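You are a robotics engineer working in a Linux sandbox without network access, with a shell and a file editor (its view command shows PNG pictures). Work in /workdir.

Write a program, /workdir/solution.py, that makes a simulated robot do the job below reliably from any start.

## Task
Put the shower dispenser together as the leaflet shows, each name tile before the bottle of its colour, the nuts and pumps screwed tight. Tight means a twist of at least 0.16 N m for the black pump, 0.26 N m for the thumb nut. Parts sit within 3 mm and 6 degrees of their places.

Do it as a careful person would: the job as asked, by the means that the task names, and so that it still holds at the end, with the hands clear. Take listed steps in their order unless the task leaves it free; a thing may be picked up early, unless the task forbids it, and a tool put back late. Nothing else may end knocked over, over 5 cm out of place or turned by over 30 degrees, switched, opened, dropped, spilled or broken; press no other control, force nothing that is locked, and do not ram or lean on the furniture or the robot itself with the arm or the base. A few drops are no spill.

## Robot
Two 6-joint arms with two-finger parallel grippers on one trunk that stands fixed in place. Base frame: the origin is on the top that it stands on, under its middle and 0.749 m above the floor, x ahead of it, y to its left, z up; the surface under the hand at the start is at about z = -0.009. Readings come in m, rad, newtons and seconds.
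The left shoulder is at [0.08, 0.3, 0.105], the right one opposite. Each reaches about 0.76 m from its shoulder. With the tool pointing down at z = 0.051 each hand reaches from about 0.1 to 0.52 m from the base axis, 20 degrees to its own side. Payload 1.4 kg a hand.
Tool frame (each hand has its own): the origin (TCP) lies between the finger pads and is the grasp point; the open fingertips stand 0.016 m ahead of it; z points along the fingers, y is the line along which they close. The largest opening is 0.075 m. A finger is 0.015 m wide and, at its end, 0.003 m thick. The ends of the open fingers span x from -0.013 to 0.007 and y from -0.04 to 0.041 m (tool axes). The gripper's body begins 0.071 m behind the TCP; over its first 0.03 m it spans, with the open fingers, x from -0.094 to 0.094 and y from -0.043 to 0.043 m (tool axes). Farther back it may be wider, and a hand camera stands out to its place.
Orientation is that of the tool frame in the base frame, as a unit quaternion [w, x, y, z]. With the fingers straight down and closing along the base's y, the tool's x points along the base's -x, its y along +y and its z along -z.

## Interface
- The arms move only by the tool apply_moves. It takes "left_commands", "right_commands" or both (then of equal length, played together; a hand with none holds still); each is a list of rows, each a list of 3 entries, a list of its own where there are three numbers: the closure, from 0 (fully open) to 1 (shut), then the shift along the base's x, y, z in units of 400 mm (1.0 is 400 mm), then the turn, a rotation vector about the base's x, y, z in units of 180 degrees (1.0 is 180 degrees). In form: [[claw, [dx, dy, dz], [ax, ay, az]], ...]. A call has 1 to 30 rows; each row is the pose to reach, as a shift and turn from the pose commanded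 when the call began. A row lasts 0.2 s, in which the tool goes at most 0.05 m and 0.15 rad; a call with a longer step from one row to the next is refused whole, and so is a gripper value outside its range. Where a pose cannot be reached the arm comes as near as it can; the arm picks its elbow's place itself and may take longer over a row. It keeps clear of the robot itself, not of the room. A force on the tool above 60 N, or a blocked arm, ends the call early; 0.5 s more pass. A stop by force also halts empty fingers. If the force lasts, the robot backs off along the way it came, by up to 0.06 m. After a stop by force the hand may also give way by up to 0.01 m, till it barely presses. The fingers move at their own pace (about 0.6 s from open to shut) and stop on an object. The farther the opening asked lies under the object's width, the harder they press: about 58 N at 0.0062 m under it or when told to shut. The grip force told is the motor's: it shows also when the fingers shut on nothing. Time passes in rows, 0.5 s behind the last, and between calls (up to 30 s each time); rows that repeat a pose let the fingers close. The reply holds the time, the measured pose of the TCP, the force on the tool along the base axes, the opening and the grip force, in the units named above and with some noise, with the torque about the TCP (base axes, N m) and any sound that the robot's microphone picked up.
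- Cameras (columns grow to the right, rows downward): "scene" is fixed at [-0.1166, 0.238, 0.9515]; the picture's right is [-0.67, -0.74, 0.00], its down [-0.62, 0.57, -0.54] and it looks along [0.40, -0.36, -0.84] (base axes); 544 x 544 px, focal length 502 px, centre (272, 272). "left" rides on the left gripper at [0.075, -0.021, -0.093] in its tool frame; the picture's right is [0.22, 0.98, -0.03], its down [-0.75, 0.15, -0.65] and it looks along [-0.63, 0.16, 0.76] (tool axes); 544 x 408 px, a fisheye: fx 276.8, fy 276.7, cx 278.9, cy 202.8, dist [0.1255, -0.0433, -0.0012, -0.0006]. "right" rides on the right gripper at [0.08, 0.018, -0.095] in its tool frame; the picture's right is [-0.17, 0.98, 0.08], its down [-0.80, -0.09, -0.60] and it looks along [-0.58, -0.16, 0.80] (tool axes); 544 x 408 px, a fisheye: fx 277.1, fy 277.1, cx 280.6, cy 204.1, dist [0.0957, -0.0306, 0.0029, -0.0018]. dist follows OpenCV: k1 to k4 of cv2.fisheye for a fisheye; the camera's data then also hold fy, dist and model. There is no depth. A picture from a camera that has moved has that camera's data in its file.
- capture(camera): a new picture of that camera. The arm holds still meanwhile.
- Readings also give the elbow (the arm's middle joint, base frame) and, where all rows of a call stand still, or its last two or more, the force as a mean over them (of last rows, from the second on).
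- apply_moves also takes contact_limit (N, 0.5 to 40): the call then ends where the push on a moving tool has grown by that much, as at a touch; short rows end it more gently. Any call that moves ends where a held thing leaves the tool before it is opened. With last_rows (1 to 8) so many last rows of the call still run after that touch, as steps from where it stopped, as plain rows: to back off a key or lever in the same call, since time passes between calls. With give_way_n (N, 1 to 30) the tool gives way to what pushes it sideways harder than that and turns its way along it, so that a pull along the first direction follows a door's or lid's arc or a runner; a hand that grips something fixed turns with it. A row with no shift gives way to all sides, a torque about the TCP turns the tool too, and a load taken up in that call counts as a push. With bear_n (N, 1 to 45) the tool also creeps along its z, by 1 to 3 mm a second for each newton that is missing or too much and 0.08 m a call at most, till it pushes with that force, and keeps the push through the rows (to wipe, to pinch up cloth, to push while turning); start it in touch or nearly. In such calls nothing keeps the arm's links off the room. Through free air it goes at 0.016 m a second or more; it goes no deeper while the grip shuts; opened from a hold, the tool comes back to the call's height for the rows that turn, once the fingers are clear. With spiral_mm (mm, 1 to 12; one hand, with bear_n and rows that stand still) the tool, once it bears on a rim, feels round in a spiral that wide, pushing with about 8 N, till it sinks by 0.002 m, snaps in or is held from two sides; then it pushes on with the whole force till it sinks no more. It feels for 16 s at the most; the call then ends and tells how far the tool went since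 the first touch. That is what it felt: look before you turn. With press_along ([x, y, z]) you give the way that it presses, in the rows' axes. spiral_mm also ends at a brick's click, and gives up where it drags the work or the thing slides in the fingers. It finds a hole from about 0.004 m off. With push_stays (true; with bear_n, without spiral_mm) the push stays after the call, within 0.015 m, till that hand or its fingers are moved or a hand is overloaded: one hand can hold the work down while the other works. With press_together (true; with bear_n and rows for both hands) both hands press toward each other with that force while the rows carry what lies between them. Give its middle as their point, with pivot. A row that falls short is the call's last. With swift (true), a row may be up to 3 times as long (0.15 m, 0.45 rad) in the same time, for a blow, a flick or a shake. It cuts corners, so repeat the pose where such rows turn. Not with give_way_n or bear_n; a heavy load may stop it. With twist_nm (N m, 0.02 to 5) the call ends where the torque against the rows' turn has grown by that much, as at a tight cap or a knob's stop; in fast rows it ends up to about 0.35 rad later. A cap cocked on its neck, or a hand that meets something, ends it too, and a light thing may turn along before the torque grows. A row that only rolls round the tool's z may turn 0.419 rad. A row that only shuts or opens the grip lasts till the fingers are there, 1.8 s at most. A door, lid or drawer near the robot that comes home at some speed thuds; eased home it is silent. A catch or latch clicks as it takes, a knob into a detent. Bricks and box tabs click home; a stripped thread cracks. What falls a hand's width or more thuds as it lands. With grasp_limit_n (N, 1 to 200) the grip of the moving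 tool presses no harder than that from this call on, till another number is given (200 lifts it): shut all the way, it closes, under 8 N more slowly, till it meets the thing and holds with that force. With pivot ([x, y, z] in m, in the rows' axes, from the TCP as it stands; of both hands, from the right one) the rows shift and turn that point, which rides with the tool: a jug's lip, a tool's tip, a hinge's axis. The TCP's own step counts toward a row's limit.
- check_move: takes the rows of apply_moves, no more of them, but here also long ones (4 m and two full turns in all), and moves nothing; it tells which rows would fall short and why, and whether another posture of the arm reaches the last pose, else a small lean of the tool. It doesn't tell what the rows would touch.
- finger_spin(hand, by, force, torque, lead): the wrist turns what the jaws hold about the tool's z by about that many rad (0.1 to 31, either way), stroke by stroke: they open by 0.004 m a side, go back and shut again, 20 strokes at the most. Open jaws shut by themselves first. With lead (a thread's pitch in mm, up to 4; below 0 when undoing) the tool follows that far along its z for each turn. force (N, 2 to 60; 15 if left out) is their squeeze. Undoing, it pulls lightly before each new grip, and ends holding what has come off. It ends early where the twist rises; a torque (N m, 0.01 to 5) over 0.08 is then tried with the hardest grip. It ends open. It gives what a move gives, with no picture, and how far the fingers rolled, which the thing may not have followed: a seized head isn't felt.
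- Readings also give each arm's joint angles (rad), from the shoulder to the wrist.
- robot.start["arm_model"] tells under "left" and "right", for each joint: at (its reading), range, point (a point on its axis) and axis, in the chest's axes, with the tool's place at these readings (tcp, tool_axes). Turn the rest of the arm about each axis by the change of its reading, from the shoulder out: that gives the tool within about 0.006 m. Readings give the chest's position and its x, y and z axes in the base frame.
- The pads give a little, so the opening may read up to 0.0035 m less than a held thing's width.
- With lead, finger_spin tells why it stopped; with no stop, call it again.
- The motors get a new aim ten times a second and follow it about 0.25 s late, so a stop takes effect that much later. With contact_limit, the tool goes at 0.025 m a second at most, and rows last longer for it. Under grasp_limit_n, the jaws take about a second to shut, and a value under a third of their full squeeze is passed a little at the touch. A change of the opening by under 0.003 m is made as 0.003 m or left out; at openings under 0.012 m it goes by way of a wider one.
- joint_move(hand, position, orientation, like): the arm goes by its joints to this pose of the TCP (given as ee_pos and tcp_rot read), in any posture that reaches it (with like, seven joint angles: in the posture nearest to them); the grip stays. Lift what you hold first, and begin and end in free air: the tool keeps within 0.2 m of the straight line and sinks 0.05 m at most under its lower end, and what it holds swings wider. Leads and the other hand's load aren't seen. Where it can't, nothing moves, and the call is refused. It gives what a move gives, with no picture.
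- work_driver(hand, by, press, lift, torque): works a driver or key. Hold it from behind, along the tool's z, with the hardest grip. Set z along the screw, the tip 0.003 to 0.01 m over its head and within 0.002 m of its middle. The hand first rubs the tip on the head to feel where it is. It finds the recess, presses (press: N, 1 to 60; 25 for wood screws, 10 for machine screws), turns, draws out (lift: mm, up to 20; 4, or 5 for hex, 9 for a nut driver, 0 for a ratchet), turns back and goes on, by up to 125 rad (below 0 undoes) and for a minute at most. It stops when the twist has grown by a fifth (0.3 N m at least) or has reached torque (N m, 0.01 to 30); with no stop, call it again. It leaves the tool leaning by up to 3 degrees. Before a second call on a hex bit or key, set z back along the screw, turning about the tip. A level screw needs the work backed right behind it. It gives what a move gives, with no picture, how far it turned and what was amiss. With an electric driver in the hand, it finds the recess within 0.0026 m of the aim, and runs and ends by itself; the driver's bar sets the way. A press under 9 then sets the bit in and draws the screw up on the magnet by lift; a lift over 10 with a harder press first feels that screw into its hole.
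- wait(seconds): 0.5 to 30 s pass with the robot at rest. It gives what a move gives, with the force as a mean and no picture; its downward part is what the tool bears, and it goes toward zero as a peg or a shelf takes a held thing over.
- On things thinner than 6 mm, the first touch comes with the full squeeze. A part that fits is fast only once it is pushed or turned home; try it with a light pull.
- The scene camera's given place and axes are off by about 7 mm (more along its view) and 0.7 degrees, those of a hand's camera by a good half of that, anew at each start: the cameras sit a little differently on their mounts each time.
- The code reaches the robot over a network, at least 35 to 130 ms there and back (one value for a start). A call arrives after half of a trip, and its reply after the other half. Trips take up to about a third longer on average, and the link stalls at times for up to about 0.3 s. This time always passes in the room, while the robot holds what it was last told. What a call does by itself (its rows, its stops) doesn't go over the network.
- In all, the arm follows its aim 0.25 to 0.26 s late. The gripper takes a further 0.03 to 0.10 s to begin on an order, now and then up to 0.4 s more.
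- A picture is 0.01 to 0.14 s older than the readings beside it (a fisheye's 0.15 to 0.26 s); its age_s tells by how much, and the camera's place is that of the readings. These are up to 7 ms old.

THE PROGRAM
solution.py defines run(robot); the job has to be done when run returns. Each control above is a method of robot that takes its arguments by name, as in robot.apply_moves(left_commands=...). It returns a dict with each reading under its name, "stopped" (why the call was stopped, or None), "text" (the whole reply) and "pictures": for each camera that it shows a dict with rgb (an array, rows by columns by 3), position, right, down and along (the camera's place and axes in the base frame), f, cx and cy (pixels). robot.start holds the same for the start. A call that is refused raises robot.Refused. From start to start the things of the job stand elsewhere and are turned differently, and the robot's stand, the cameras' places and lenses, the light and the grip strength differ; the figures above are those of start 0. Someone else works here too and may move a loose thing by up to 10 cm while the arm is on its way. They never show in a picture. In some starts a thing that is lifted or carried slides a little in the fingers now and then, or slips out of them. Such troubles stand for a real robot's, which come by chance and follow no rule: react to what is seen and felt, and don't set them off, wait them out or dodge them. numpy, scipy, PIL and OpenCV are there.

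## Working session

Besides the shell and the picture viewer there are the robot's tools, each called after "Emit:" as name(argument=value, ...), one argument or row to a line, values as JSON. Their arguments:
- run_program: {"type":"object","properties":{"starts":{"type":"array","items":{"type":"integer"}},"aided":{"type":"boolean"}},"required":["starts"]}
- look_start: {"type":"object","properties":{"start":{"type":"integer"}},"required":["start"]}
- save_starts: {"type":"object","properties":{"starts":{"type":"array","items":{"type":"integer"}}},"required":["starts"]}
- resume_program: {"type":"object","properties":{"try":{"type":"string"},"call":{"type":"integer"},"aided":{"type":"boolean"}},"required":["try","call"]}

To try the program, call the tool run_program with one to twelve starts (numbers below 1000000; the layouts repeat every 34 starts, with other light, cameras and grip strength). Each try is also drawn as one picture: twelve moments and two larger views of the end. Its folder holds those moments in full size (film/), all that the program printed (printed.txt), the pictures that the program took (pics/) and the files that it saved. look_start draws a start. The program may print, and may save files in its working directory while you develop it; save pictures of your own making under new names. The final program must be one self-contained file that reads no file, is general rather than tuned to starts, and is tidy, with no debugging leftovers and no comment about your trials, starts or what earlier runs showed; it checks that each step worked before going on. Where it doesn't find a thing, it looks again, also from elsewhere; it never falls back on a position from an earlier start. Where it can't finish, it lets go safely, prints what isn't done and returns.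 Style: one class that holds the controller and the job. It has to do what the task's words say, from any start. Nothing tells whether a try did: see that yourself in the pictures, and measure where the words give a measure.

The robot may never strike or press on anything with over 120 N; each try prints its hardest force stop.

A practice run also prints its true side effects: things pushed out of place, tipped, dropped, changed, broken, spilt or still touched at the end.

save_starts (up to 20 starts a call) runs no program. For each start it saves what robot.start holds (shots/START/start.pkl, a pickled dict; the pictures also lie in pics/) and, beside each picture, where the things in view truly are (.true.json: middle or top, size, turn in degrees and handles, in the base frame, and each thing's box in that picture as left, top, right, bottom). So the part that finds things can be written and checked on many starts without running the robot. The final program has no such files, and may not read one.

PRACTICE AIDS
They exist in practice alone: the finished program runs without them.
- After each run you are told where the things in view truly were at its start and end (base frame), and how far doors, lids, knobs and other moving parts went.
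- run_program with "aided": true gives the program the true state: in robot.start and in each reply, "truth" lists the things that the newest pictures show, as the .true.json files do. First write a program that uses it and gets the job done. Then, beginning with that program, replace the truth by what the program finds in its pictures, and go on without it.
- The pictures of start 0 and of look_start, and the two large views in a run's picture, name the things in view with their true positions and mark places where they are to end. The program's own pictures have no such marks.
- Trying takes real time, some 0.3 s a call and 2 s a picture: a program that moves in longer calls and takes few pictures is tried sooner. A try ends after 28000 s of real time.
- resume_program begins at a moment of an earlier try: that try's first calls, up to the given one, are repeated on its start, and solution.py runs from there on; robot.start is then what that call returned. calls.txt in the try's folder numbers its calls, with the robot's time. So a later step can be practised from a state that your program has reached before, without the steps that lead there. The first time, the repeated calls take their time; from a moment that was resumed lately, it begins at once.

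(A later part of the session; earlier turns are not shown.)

View /workdir/v/a.jpg

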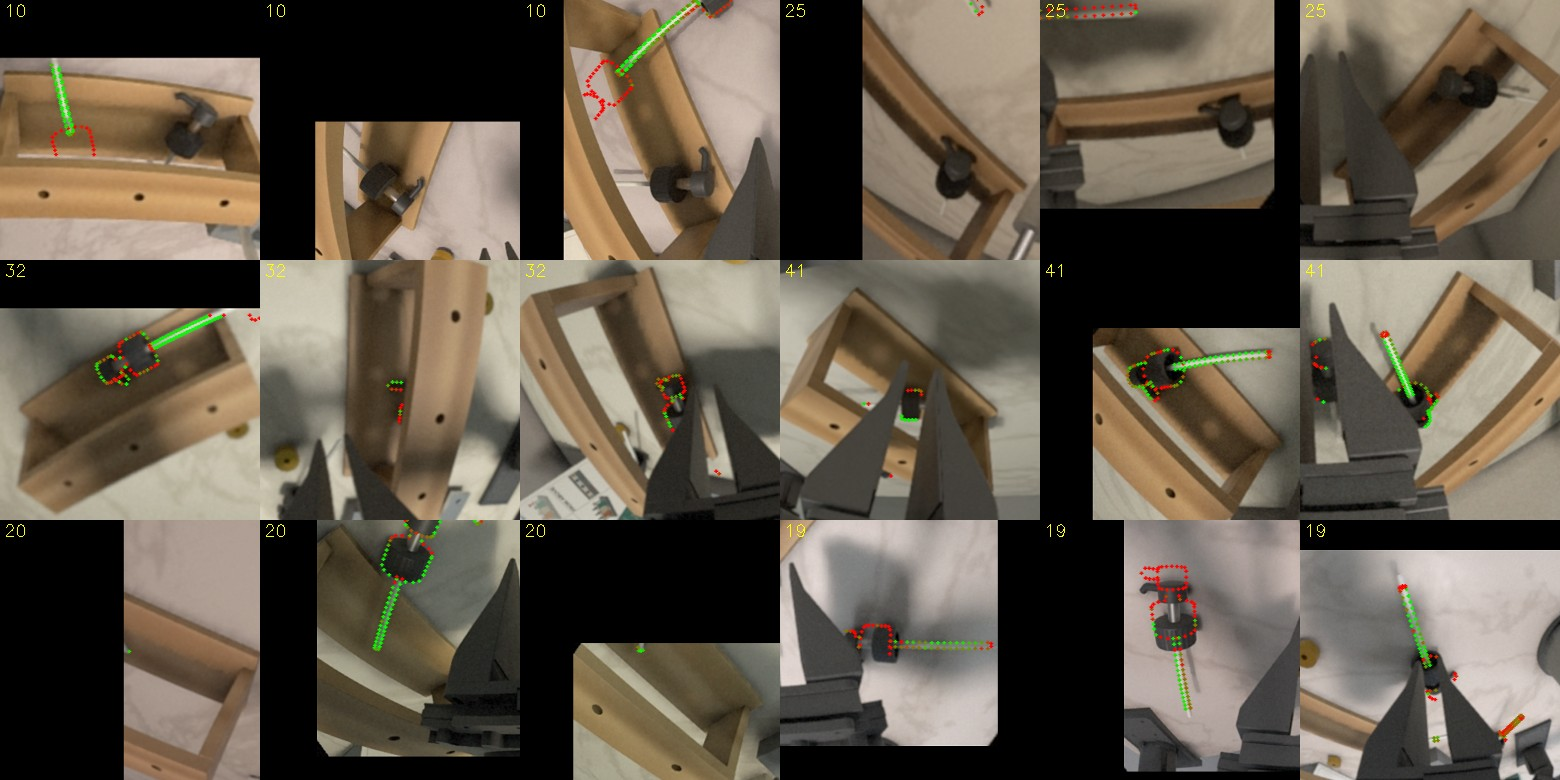

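```bash
cd /workdir && wc -l src/*.py dev/harness.py && ls runs | tail -50 && df -h . | tail -1
```

```text
   112 src/00_geometry.py
   128 src/10_arm.py
   120 src/20_shapes.py
   102 src/25_parts.py
   147 src/30_vision.py
   133 src/35_calibration.py
   134 src/40_finding.py
    51 src/45_grips.py
   116 src/50_motion.py
    83 src/55_paths.py
   227 src/60_seeing.py
    74 src/65_planning.py
   209 src/70_handling.py
    82 src/80_job.py
   127 dev/harness.py
  1845 total
018_start1
019_start1
020_start1
021_start1
022_start1
023_start1
024_start1
025_start1
026_start1
027_start1
028_start1
029_start0
029_start1
029_start10
029_start11
029_start12
029_start2
029_start3
029_start4
029_start5
029_start6
029_start8
029_start9
030_start1
030_start11
030_start9
031_start13
031_start14
031_start15
031_start16
031_start17
031_start18
031_start19
031_start20
031_start21
031_start22
031_start23
031_start24
032_start10
032_start25
032_start26
032_start27
032_start28
032_start29
032_start30
032_start31
032_start32
032_start33
032_start41
032_start43
/dev/vda        252G  5.8G   76G   8% /
```

```bash
cd /workdir && cat src/00_geometry.py src/10_arm.py src/20_shapes.py src/25_parts.py
```

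```text
"""Assemble the shower dispenser with two soft arms and their hand cameras.

The arms first look over the table and calibrate their joints and cameras on its
pattern. Parts are found and followed by fitting their outlines to the pictures.
Each part is then taken, carried and fitted in the order of the leaflet: bottles,
locking bar, thumb nuts, pumps, name tiles.

Poses are 4 x 4 matrices in the base frame, with z counted from the table's top;
units are m, rad, N and s.
"""
import contextlib
import functools
import itertools
import math
from types import SimpleNamespace as Record

import cv2
import numpy as np
from scipy.sparse.csgraph import dijkstra
from scipy.spatial.transform import Rotation

X, Y, Z = np.eye(3)
DEG = np.pi / 180


# ---------------------------------------------------------------- geometry

def length(v):
    return np.sqrt(np.sum(np.square(v), axis=-1))


def unit(v):
    return v / (length(v)[..., None] + 1e-12)


def dot(a, b):
    return np.sum(a * b, axis=-1)


def shift(x=0.0, y=0.0, z=0.0):
    """Translation; the arguments may be arrays."""
    offset = np.stack(np.broadcast_arrays(x, y, z), -1)
    pose = np.tile(np.eye(4), offset.shape[:-1] + (1, 1))
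    pose[..., :3, 3] = offset
    return pose


def turn(axis, angle):
    """Rotation about the axis "x", "y" or "z"; the angle may be an array."""
    i, j = {"x": (1, 2), "y": (2, 0), "z": (0, 1)}[axis]
    pose = np.tile(np.eye(4), np.shape(angle) + (1, 1))
    pose[..., i, i] = pose[..., j, j] = np.cos(angle)
    pose[..., j, i] = np.sin(angle)
    pose[..., i, j] = -np.sin(angle)
    return pose


def invert(pose):
    return np.linalg.inv(pose)


def apply(pose, points):
    """Points (n x 3) carried by one pose or by a stack of poses."""
    return points @ pose[..., :3, :3].swapaxes(-1, -2) + pose[..., None, :3, 3]


def nudge(pose, step):
    """The pose shifted by step[:3] and turned about its origin by step[3:]."""
    result = pose.copy()
    result[:3, 3] += step[:3]
    result[:3, :3] = Rotation.from_rotvec(step[3:]).as_matrix() @ pose[:3, :3]
    return result


def gap(start, end):
    """The step for nudge that leads from one pose to another."""
    spin = Rotation.from_matrix(end[:3, :3] @ start[:3, :3].T).as_rotvec()
    return np.r_[end[:3, 3] - start[:3, 3], spin]


def between(start, end, step):
    """Poses on the straight way from start (left out) to end, step (m) or 5 * step (rad) apart at most."""
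    whole = gap(start, end)
    count = int(max(length(whole[:3]), length(whole[3:]) / 5) / step) + 1
    return np.array([nudge(start, whole * (n + 1) / count) for n in range(count)])


def yaw_of(pose):
    return np.arctan2(pose[1, 0], pose[0, 0])


def grid(*axes):
    """Every combination of the given values, one flat array for each axis."""
    return [a.ravel() for a in np.meshgrid(*axes, indexing="ij")]


def shortest_way(roads, is_open):
    """The nodes on the shortest way from node 0 to node 1 by open roads, given their lengths; None if none is found."""
    is_open = functools.cache(lambda a, b, test=is_open: test([a, b]))
    for _ in range(150):
        onward = dijkstra(roads, indices=1, return_predecessors=True)[1]
        way = [0, onward[0]]
        while way[-1] > 1:
            way.append(onward[way[-1]])
        if way[-1] != 1:
            break
        blocked = [(a, b) for a, b in zip(way, way[1:]) if not is_open(a, b)]
        if not blocked:
            return way
        for a, b in blocked:
            roads[a, b] = roads[b, a] = 0
    return None
# ---------------------------------------------------------------- the arms
# Joint angles q: swing, shoulder, elbow, wrist pitch, wrist yaw, roll.
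# side is 1 for the left arm and -1 for the right one.

UPPER_ARM, FOREARM, WRIST, ELBOW_BEND = 0.264, 0.2522, 0.074, 0.2402
TCP_FROM_WRIST = np.array([0.044, 0.0, 0.1663])
JOINT_LOW = np.array([-2.58, -1.53, 0.3, -1.535, -1.5, -2.055])
JOINT_HIGH = np.array([2.58, 2.05, 3.05, 1.535, 1.5, 2.055])
# The widest opening of the fingers, and by how much they open wider than what they take.
FULL_OPENING, SPARE = 0.075, 0.012
# How far a joint's command must lead it, backward and forward, to overcome its friction, and how it then jerks.
DEAD_BAND = np.array([(0.8, 1.35, 1.4, 1.35, 1.1, 0.95), (0.65, 0.9, 0.9, 1.35, 1.1, 0.95)]) * DEG
JERK = np.array([0.06, 0.15, 0.14, 0.09, 0.06, 0.05]) * DEG
STIFFNESS = np.array([80, 80, 80, 40, 10, 10])
JOINT_SETS = np.array(list(itertools.product((0, 1), repeat=6))[1:])
# Expected value and spread of what is calibrated: six joint offsets, four flexes under weight and
# three plays; the camera's shift and turn on its mount; the shift and turn of the arm's base.
JOINT_TRIMS, CAMERA_TRIMS, BASE_TRIMS = np.s_[:13], np.s_[13:19], np.s_[19:]
TRIM_MEAN = np.r_[np.zeros(6), np.array([0.035, 0.03, 0.19, 0.18, 0.09, 0.05, 0.18]) * DEG,
                  np.zeros(6), 0, 0, 0.005, 0, -DEG, 0]
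TRIM_SPREAD = np.r_[np.array([0.4, 0.5, 1, 1.7, 1.5, 2.5, 0.015, 0.02, 0.05, 0.07, 0.04, 0.06, 0.1]) * DEG,
                    0.005, 0.003, 0.005, np.full(3, 0.25 * DEG), 0.01, 0.004, 0.006, np.array([0.2, 0.4, 0.1]) * DEG]


def linkage(base, q):
    """A point on each joint's axis, these axes, and the tool's pose."""
    swing, shoulder, elbow, pitch, yaw, roll = np.moveaxis(np.asarray(q, float), -1, 0)
    plane = base @ turn("z", swing)
    out, across, up, origin = np.moveaxis(plane[..., :3, :], -1, 0)
    points = [origin, origin + 0.02 * out]
    for size, angle in ((UPPER_ARM, shoulder), (FOREARM, shoulder + elbow - ELBOW_BEND),
                        (WRIST, shoulder + elbow + pitch)):
        points.append(points[-1] + size * (np.sin(angle)[..., None] * out + np.cos(angle)[..., None] * up))
    wrist = plane @ turn("y", shoulder + elbow + pitch)
    tool = wrist @ turn("x", yaw) @ turn("z", roll)
    tool[..., :3, 3] = points[-1] + tool[..., :3, :3] @ TCP_FROM_WRIST
    axes = [up, across, across, across, wrist[..., :3, 0], tool[..., :3, 2]]
    return np.stack(points + points[-1:], -2), np.stack(axes, -2), tool


def tool_pose(base, q):
    return linkage(base, q)[2]


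def joint_angles(base, tool):
    """Inverse kinematics, elbow up; NaN where the pose is too far away."""
    tool = invert(base) @ tool
    wrist = tool[..., :3, 3] - tool[..., :3, :3] @ TCP_FROM_WRIST
    swing = np.arctan2(wrist[..., 1], wrist[..., 0])
    local = turn("z", -swing) @ tool
    slope = np.arctan2(local[..., 0, 2], local[..., 2, 2]) % (2 * np.pi)
    out = length(wrist[..., :2]) - 0.02 - WRIST * np.sin(slope)
    up = wrist[..., 2] - WRIST * np.cos(slope)
    cosine = (out ** 2 + up ** 2 - UPPER_ARM ** 2 - FOREARM ** 2) / (2 * UPPER_ARM * FOREARM)
    bend = np.arccos(np.where(np.abs(cosine) <= 1, cosine, np.nan))
    shoulder = np.arctan2(out, up) - np.arctan2(FOREARM * np.sin(bend), UPPER_ARM + FOREARM * cosine)
    return np.stack([swing, shoulder, bend + ELBOW_BEND, slope - shoulder - bend - ELBOW_BEND,
                     -np.arcsin(np.clip(local[..., 1, 2], -1, 1)),
                     np.arctan2(local[..., 1, 0], local[..., 1, 1])], -1)


def jacobian(base, q, point):
    """Shift (rows 0-2) and turn (rows 3-5) of a point of the hand for each joint."""
    points, axes, _ = linkage(base, q)
    return np.r_[np.cross(axes, point - points).T, axes.T]


def error_terms(q, heading):
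    """Matrix from the joint trims to the true joint angles less the readings."""
    points, axes, tool = linkage(shift(), q)
    masses = np.array([1.47, 0.98, 0.47, 0.4, 0.7])
    centres = np.array([points[1:3].mean(0), points[2:4].mean(0), points[4], points[4] + 0.036 * tool[:3, 2],
                        points[4] + tool[:3, :3] @ [0.005, 0, 0.07]])
    levers = dot(np.cross(axes, Z), centres[:, None] - points)
    load = 9.81 * masses @ np.tril(levers, 1)
    play = np.diag([-heading, 0, 0, np.tanh(load[3] / 0.1), np.tanh(load[4] / 0.1), 0])
    return np.c_[np.eye(6), np.diag(load)[:, 1:5], play[:, [0, 3, 4]]]


def lead_for(arm, ways):
    """What to add to the command of joints that are to move in these ways (from -1 to 1)."""
    return ways * np.where(ways > 0, arm.dead_band[1], arm.dead_band[0])


def finger_balls(opening):
    """Balls (x, y, z, radius) that fill the two fingers, in the tool frame."""
    rows = ((0.014, 0.002, (-0.008, -0.002, 0.004)), (0.007, 0.0025, (-0.013, -0.005, 0.003)),
            (-0.002, 0.0035, (-0.02, -0.009, 0.002)), (-0.012, 0.0045, (-0.028, -0.014, 0.001)),
            (-0.024, 0.007, (-0.037, -0.019, -0.001)), (-0.038, 0.01, (-0.048, -0.026, -0.003)),
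            (-0.056, 0.014, (-0.07, -0.05, -0.028, -0.006)), (-0.068, 0.009, (-0.092,)))
    return np.array([(x, sign * (opening / 2 + radius), z, radius)
                     for sign in (1, -1) for z, radius, places in rows for x in places])


def hand_balls(side, opening):
    """Balls that fill the fingers, the gripper's body and its camera."""
    plate = [(x, y, -0.084, 0.014) for x in (-0.083, -0.058, -0.033, -0.008) for y in (-0.03, 0, 0.03)]
    motor = [(-0.044, 0, z, 0.033) for z in (-0.11, -0.14, -0.175)]
    stalk = [(x, -0.2 * x * side, -0.122, 0.012) for x in (0, 0.025, 0.05)]
    return np.r_[finger_balls(opening), plate, motor, stalk, [(0.087, -0.017 * side, -0.108, 0.024)]]


def carry(poses, balls):
    """The balls, once for each pose."""
    return np.dstack([apply(poses, balls[:, :3]), np.tile(balls[:, 3], (len(poses), 1))])


def link_balls(points, axes):
    """Balls that fill the arm from the shoulder to the wrist, in the base frame."""
    shoulder, elbow, knuckle, wrist = (points[..., i, :] for i in range(1, 5))
    crown = elbow + 0.06 * unit(np.cross(knuckle - elbow, axes[..., 1, :]))
    centres = ([shoulder + k * (elbow - shoulder) for k in (0, 0.27, 0.52, 0.76, 1)]
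               + [crown + k * (knuckle - crown) for k in (0.15, 0.36, 0.57, 0.78, 1)]
               + [wrist + 0.07 * unit(np.cross(wrist - knuckle, axes[..., 1, :]))])
    centres = np.stack(centres, -2)
    radii = np.array([0.045, 0.042, 0.042, 0.042, 0.055, 0.055, 0.04, 0.04, 0.04, 0.045, 0.042])
    return np.concatenate([centres, np.broadcast_to(radii[:, None], centres.shape[:-1] + (1,))], -1)


def subdivide(path, step):
    """The joint path, less its start, in steps of at most step (m) and 3 * step (rad) of the tool."""
    steps = []
    for start, end in zip(path, path[1:]):
        poses = tool_pose(shift(), np.linspace(start, end, 9))
        change = np.diff(poses, axis=0)
        fastest = max(length(change[:, :3, 3]).max(), length(length(change[:, :3, :3])).max() / 18 ** 0.5)
        steps.extend(np.linspace(start, end, int(8.2 * fastest / step) + 2)[1:])
    return np.array(steps)
# ---------------------------------------------------------------- shapes
# A piece is a pair (solids, edges).
# A solid is a row: centre, half sizes, and 0 for a box, 2 for a cylinder along z or 3 for a ball.
# An edge sample is a row: point, tangent (anticlockwise round its face), normal of
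# its face, normal of the face beyond, rounding radius, and the colour weights by
# which the inside stands out from the outside (zero if that isn't known).

ANY, DARK, LIGHT, YELLOW = (0, 0, 0), (-0.58, -0.58, -0.58), (0.58, 0.58, 0.58), (0.7, 0.35, -1.05)


def edge_rows(points, tangent, face, beyond, rounding, contrast):
    columns = [np.broadcast_to(c, points.shape) for c in (points, tangent, face, beyond)]
    return np.c_[np.hstack(columns), np.full(len(points), rounding), np.broadcast_to(contrast, points.shape)]


def line(start, end, face, beyond, step, rounding=0.0, contrast=ANY):
    start, end = np.asarray(start, float), np.asarray(end, float)
    count = max(1, round(length(end - start) / step))
    points = start + (np.arange(count)[:, None] + 0.5) / count * (end - start)
    return edge_rows(points, unit(end - start), face, beyond, rounding, contrast)


def rim(centre, radius, facing=1, contrast=DARK, flat=True, count=16):
    """A circle that faces up or down: a hole in a face (flat) or a cylinder's end."""
    radial = turn("z", np.arange(count) * 2 * np.pi / count)[:, :3, 0]
    points, face, tangent = centre + radius * radial, facing * Z, np.cross(facing * Z, radial)
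    edges = edge_rows(points, tangent, face, face if flat else radial, 0, contrast)
    if not flat:
        edges = np.r_[edges, edge_rows(points, -tangent, radial, face, 0, contrast)]
    return np.zeros((0, 7)), edges


def recess(centre, size_x, size_y, step, contrast=DARK):
    """The rim of a rectangular recess in a face that looks up."""
    corners = centre + np.array([(1, 1, 0), (-1, 1, 0), (-1, -1, 0), (1, -1, 0)]) * [size_x / 2, size_y / 2, 0]
    return np.zeros((0, 7)), np.vstack([line(corners[i - 1], corners[i], Z, Z, step, 0, contrast) for i in range(4)])


def box(centre, size, step, rounding=0.0, contrast=ANY):
    half = np.array(size) / 2
    edges = []
    for face, beyond in itertools.permutations([X, Y, Z, -X, -Y, -Z], 2):
        along = np.cross(face, beyond) * (half - rounding)
        if along.any():
            middle = centre + (face + beyond) * (half - rounding)
            edges.append(line(middle - along, middle + along, face, beyond, step, rounding, contrast))
    return np.array([[*centre, *half, 0]]), np.vstack(edges)


def cylinder(x, y, bottom, top, radius, step, contrast=ANY, ends=(1, -1), count=16):
    low, high = np.array([x, y, bottom]), np.array([x, y, top])
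    edges = [line(a, b, 0 * Z, 0 * Z, step, radius, contrast) for a, b in ((low, high), (high, low))]
    edges += [rim(high if end > 0 else low, radius, end, contrast, False, count)[1] for end in ends]
    return np.array([[*(low + high) / 2, radius, radius, (top - bottom) / 2, 2]]), np.vstack(edges)


def cluster(balls):
    return np.c_[balls[:, [0, 1, 2, 3, 3, 3]], np.full(len(balls), 3)], np.zeros((0, 16))


def make_shape(pieces, scale=1.0):
    solids, edges = (np.vstack(rows) for rows in zip(*pieces))
    solids[:, :6] *= scale
    edges[:, [0, 1, 2, 12]] *= scale
    low, high = (solids[:, :3] - solids[:, 3:6]).min(0), (solids[:, :3] + solids[:, 3:6]).max(0)
    return Record(solids=solids, edges=edges, low=low, high=high, centre=(low + high) / 2,
                  radius=length(high - low) / 2)


def moved(shape, offset):
    """The shape as a piece of a larger one."""
    return shape.solids + np.r_[offset, np.zeros(4)], shape.edges + np.r_[offset, np.zeros(13)]


def centre_of(thing):
    return thing.pose[:3, :3] @ thing.shape.centre + thing.pose[:3, 3]


def corners_of(thing):
    """The eight corners of each of the thing's solids."""
    signs = np.array(grid(*[(-1, 1)] * 3)).T
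    return apply(thing.pose, thing.shape.solids[:, None, :3] + signs * thing.shape.solids[:, None, 3:6])


def distance_to(solids, points):
    """Signed distance of points from the solids."""
    nearest = np.full(len(points), np.inf)
    for solid in solids:
        outside, curved = np.abs(points - solid[:3]) - solid[3:6], int(solid[6])
        if curved:
            outside = np.c_[length(points[:, :curved] - solid[:curved]) - solid[3], outside[:, curved:]]
        nearest = np.minimum(nearest, length(np.maximum(outside, 0)) + np.minimum(outside.max(1), 0))
    return nearest


def clearance(balls, thing):
    """For each row of balls (x, y, z, radius), its distance from the thing, if that is under 0.04."""
    shape, distance = thing.shape, np.full(balls.shape[:2], 0.04)
    local = (balls[..., :3] - thing.pose[:3, 3]) @ thing.pose[:3, :3]
    outside = np.abs(local - shape.centre) - (shape.high - shape.centre)
    near = np.maximum(np.maximum(outside[..., 0], outside[..., 1]), outside[..., 2]) < balls[..., 3] + 0.04
    if near.any():
        distance[near] = distance_to(shape.solids, local[near]) - balls[near, 3]
    return distance.min(1)


def hidden_by(shape, pose, eye, points, margin):
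    """Which points the shape, grown by the margin, hides from the eye."""
    origin = (eye - pose[:3, 3]) @ pose[:3, :3] - shape.solids[:, :3]
    ray = ((points - eye) @ pose[:3, :3] + 1e-9)[:, None]
    half = np.maximum(shape.solids[:, 3:6] + margin, 1e-4)
    middle, spread = -origin / ray, np.abs(half / ray)
    enter, leave = (middle - spread).max(-1), (middle + spread).min(-1)
    square = dot(ray[..., :2], ray[..., :2])
    middle = -dot(ray[..., :2], origin[:, :2]) / square
    spread = middle ** 2 - (dot(origin[:, :2], origin[:, :2]) - half[:, 0] ** 2) / square
    spread = np.where(shape.solids[:, 6] > 0, np.sqrt(np.maximum(spread, 0)), np.inf)
    enter, leave = np.maximum(enter, middle - spread), np.minimum(leave, middle + spread)
    reached = np.minimum(leave, enter + 5 * max(margin, 0) / length(ray))
    return ((enter < leave) & (leave > 0) & (reached < 1)).any(1)
# ---------------------------------------------------------------- the dispenser
# Nominal sizes; one common scale is measured on the stand. The stand's x runs from
# left to right, its y from the name tiles to the bottles. A part's origin is the
# middle of its underside (for a pump, of its collar's).

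PITCH, ROW_Y, SLOT_Y, POST_X = 0.075, 0.016, -0.04, 0.13
FLOOR_Z, PLATE_Z, POST_Z, STUD_Z = 0.008, 0.028, 0.114, 0.13
BODY_Z, NECK_Z, BAR_Z, NUT_Z, COLLAR_Z, TUBE_Z, TILE_Z = 0.105, 0.132, 0.006, 0.015, 0.019, -0.085, 0.034
TABLE_SIZE, LEAFLET_SIZE, LEAFLET_SLOPE = (1.3, 0.85), (0.42, 0.3), 60 * DEG
PLACES = (-PITCH, 0, PITCH)
# The range of turns in which a thing's front faces the robot.
FACING = (-165 * DEG, -15 * DEG)
# Where step 2 shows the three bottles, in parts of the leaflet's half width and of its height.
LEAFLET_BOTTLES = np.array([(-0.32, 0.685, 0), (-0.228, 0.675, 0), (-0.135, 0.665, 0)])
# For each kind of thing: how many there are, and what share of its outline must be seen.
STOCK = {"stand": (1, 0.55), "pump holder": (1, 0.2), "tile holder": (1, 0.35), "bar": (1, 0.56),
         "bottle": (3, 0.42), "tile": (3, 0.35), "pump": (3, 0.38), "nut": (2, 0.33)}

# Where the parts come to rest in the stand, in the order of the leaflet.
SEATS = {"bottle": [(x, ROW_Y, FLOOR_Z) for x in PLACES], "bar": [(0, ROW_Y, POST_Z)],
         "nut": [(x, ROW_Y, 0.1266) for x in (-POST_X, POST_X)], "pump": [(x, ROW_Y, 0.13) for x in (0, -PITCH, PITCH)],
         "tile": [(x, SLOT_Y, 0.016) for x in PLACES]}
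THREADS = {"nut": Record(turns=6.9, travel=0.0066, torque=0.26), "pump": Record(turns=1.7, travel=0.005, torque=0.16)}


def pieces_of(kind):
    if kind == "stand":
        pieces = [box((0, 0, PLATE_Z / 2), (0.3, 0.11, PLATE_Z), 0.009)]
        for x in PLACES:
            pieces += [recess((x, ROW_Y, PLATE_Z), 0.0497, 0.0497, 0.0085),
                       recess((x, SLOT_Y, PLATE_Z), 0.0475, 0.0074, 0.008)]
        for x in (-POST_X, POST_X):
            pieces += [cylinder(x, ROW_Y, PLATE_Z, POST_Z, 0.007, 0.01, ends=()),
                       cylinder(x, ROW_Y, POST_Z, STUD_Z, 0.003, 0.005, ends=())]
        return pieces
    if kind == "bottle":
        return [box((0, 0, BODY_Z / 2), (0.0475, 0.0475, BODY_Z), 0.0062, 0.0035),
                cylinder(0, 0, BODY_Z, NECK_Z, 0.0108, 0.0052, ends=()), rim(NECK_Z * Z, 0.0075, count=36)]
    if kind == "bar":
        return ([box((0, 0, BAR_Z / 2), (0.29, 0.038, BAR_Z), 0.009)]
                + [rim((x, 0, BAR_Z), 0.0128, contrast=ANY) for x in PLACES]
                + [rim((x, 0, BAR_Z), 0.004, count=8) for x in (-POST_X, POST_X)])
    if kind == "nut":
        return [cylinder(0, 0, 0.0035, NUT_Z, 0.013, 0.004, YELLOW, count=32), rim(NUT_Z * Z, 0.003, count=10),
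                cylinder(0, 0, 0, 0.0035, 0.008, 0.004, YELLOW, (-1,))]
    if kind == "pump":
        return [cylinder(0, 0, 0, COLLAR_Z, 0.0155, 0.004, DARK), cylinder(0, 0, 0.033, 0.046, 0.01, 0.004, DARK),
                cylinder(0, 0, COLLAR_Z, 0.033, 0.0045, 0.014, ends=()),
                cylinder(0, 0, TUBE_Z, 0, 0.0022, 0.005, ANY, (-1,), 6),
                box((0.019, 0, 0.04), (0.022, 0.007, 0.007), 0.005, 0.002, DARK)]
    if kind == "tile":
        return [box((0, 0, TILE_Z / 2), (0.046, 0.006, TILE_Z), 0.003)]
    if kind == "tile holder":
        return [box((0, 0, 0.008), (0.22, 0.05, 0.016), 0.008, contrast=YELLOW)]
    if kind == "pump holder":
        return [box(centre, size, 0.01, contrast=YELLOW) for centre, size in (
            ((0, 0, 0.004), (0.21, 0.08, 0.008)), ((0, 0, 0.095), (0.21, 0.05, 0.01)),
            ((-0.1, 0, 0.05), (0.01, 0.05, 0.1)), ((0.1, 0, 0.05), (0.01, 0.05, 0.1)))]
    if kind == "bar rest":
        return [box((x, 0, 0.006), (0.02, 0.05, 0.012), 1) for x in (-0.09, 0.09)]
    if kind == "table":
        return [(box((0, 0, -0.02), TABLE_SIZE + (0.04,), 1)[0], recess(0 * Z, *TABLE_SIZE, 0.02, ANY)[1])]
    if kind == "walls":
        return [box(centre, (2, 2, 2), 9) for centre in ((-1.8, 0, 0), (1.75, 0, 0), (0, 1.42, 0))]
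    behind = box((0, LEAFLET_SIZE[1] / 2, -0.05), LEAFLET_SIZE + (0.1,), 1)[0]
    return [(behind, recess((0, LEAFLET_SIZE[1] / 2, 0), *LEAFLET_SIZE, 0.01, LIGHT)[1])]


def rests_of(kind, scale):
    """The ways in which a thing may lie on the table, the usual one first."""
    return {
        "bottle": [shift(), shift(z=0.024 * scale) @ turn("y", 90 * DEG)],
        "bar": [shift(z=0.012 * scale), shift()],
        "nut": [shift(), shift(z=0.013 * scale) @ turn("y", 90 * DEG)],
        "pump": [shift(z=0.018 * scale) @ turn("y", -98 * DEG)],
        "tile": [shift(z=0.003 * scale) @ turn("x", 90 * DEG), shift()],
        "pump holder": [shift(), shift(z=0.105 * scale) @ turn("y", 90 * DEG)],
    }.get(kind, [shift()])


def make_thing(kind, pose, scale=1.0, pieces=None):
    """A thing in the room. Once it is fitted, seat is its pose in the stand's frame."""
    return Record(kind=kind, pose=pose, shape=make_shape(pieces or pieces_of(kind), scale), seat=None,
                  inspected=False, failures=0, turned=0.0, tight=kind not in THREADS)


def hand_of(arm):
    """The gripper, as a thing that hides others."""
    fingers = [box((x, sign * (arm.opening + thick) / 2, z), (0.012 - 2 * x, thick, size), 1) for sign in (1, -1)
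               for x, z, thick, size in ((-0.006, 0.008, 0.006, 0.018), (-0.017, -0.014, 0.012, 0.028))]
    return make_thing("robot", arm.tool, pieces=fingers + [box((-0.04, 0, -0.13), (0.092, 0.08, 0.204), 1),
                                                           box((0.05, 0, -0.115), (0.12, 0.07, 0.05), 1)])


def robot_fixtures(arms):
    """The scene camera's pole and the arms' feet."""
    ends = [cylinder(x, 0, bottom, top, radius, 1) for x, bottom, top, radius in (
        (0, 0, 0.065, 0.058), (0, 0, 0.12, 0.044), (-0.155, 0.52, 1, 0.07))]
    foot = [box((0, 0, -0.1), (0.08, 0.204, 0.03), 1), cylinder(0, 0, -0.1, 0.03, 0.06, 1)]
    return [make_thing("robot", shift(), pieces=ends),
            make_thing("robot", shift(z=0.105) @ turn("y", -0.346), pieces=[cylinder(0, 0, 0, 0.46, 0.027, 1)]),
            *(make_thing("robot", arm.base, pieces=foot) for arm in arms)]
```

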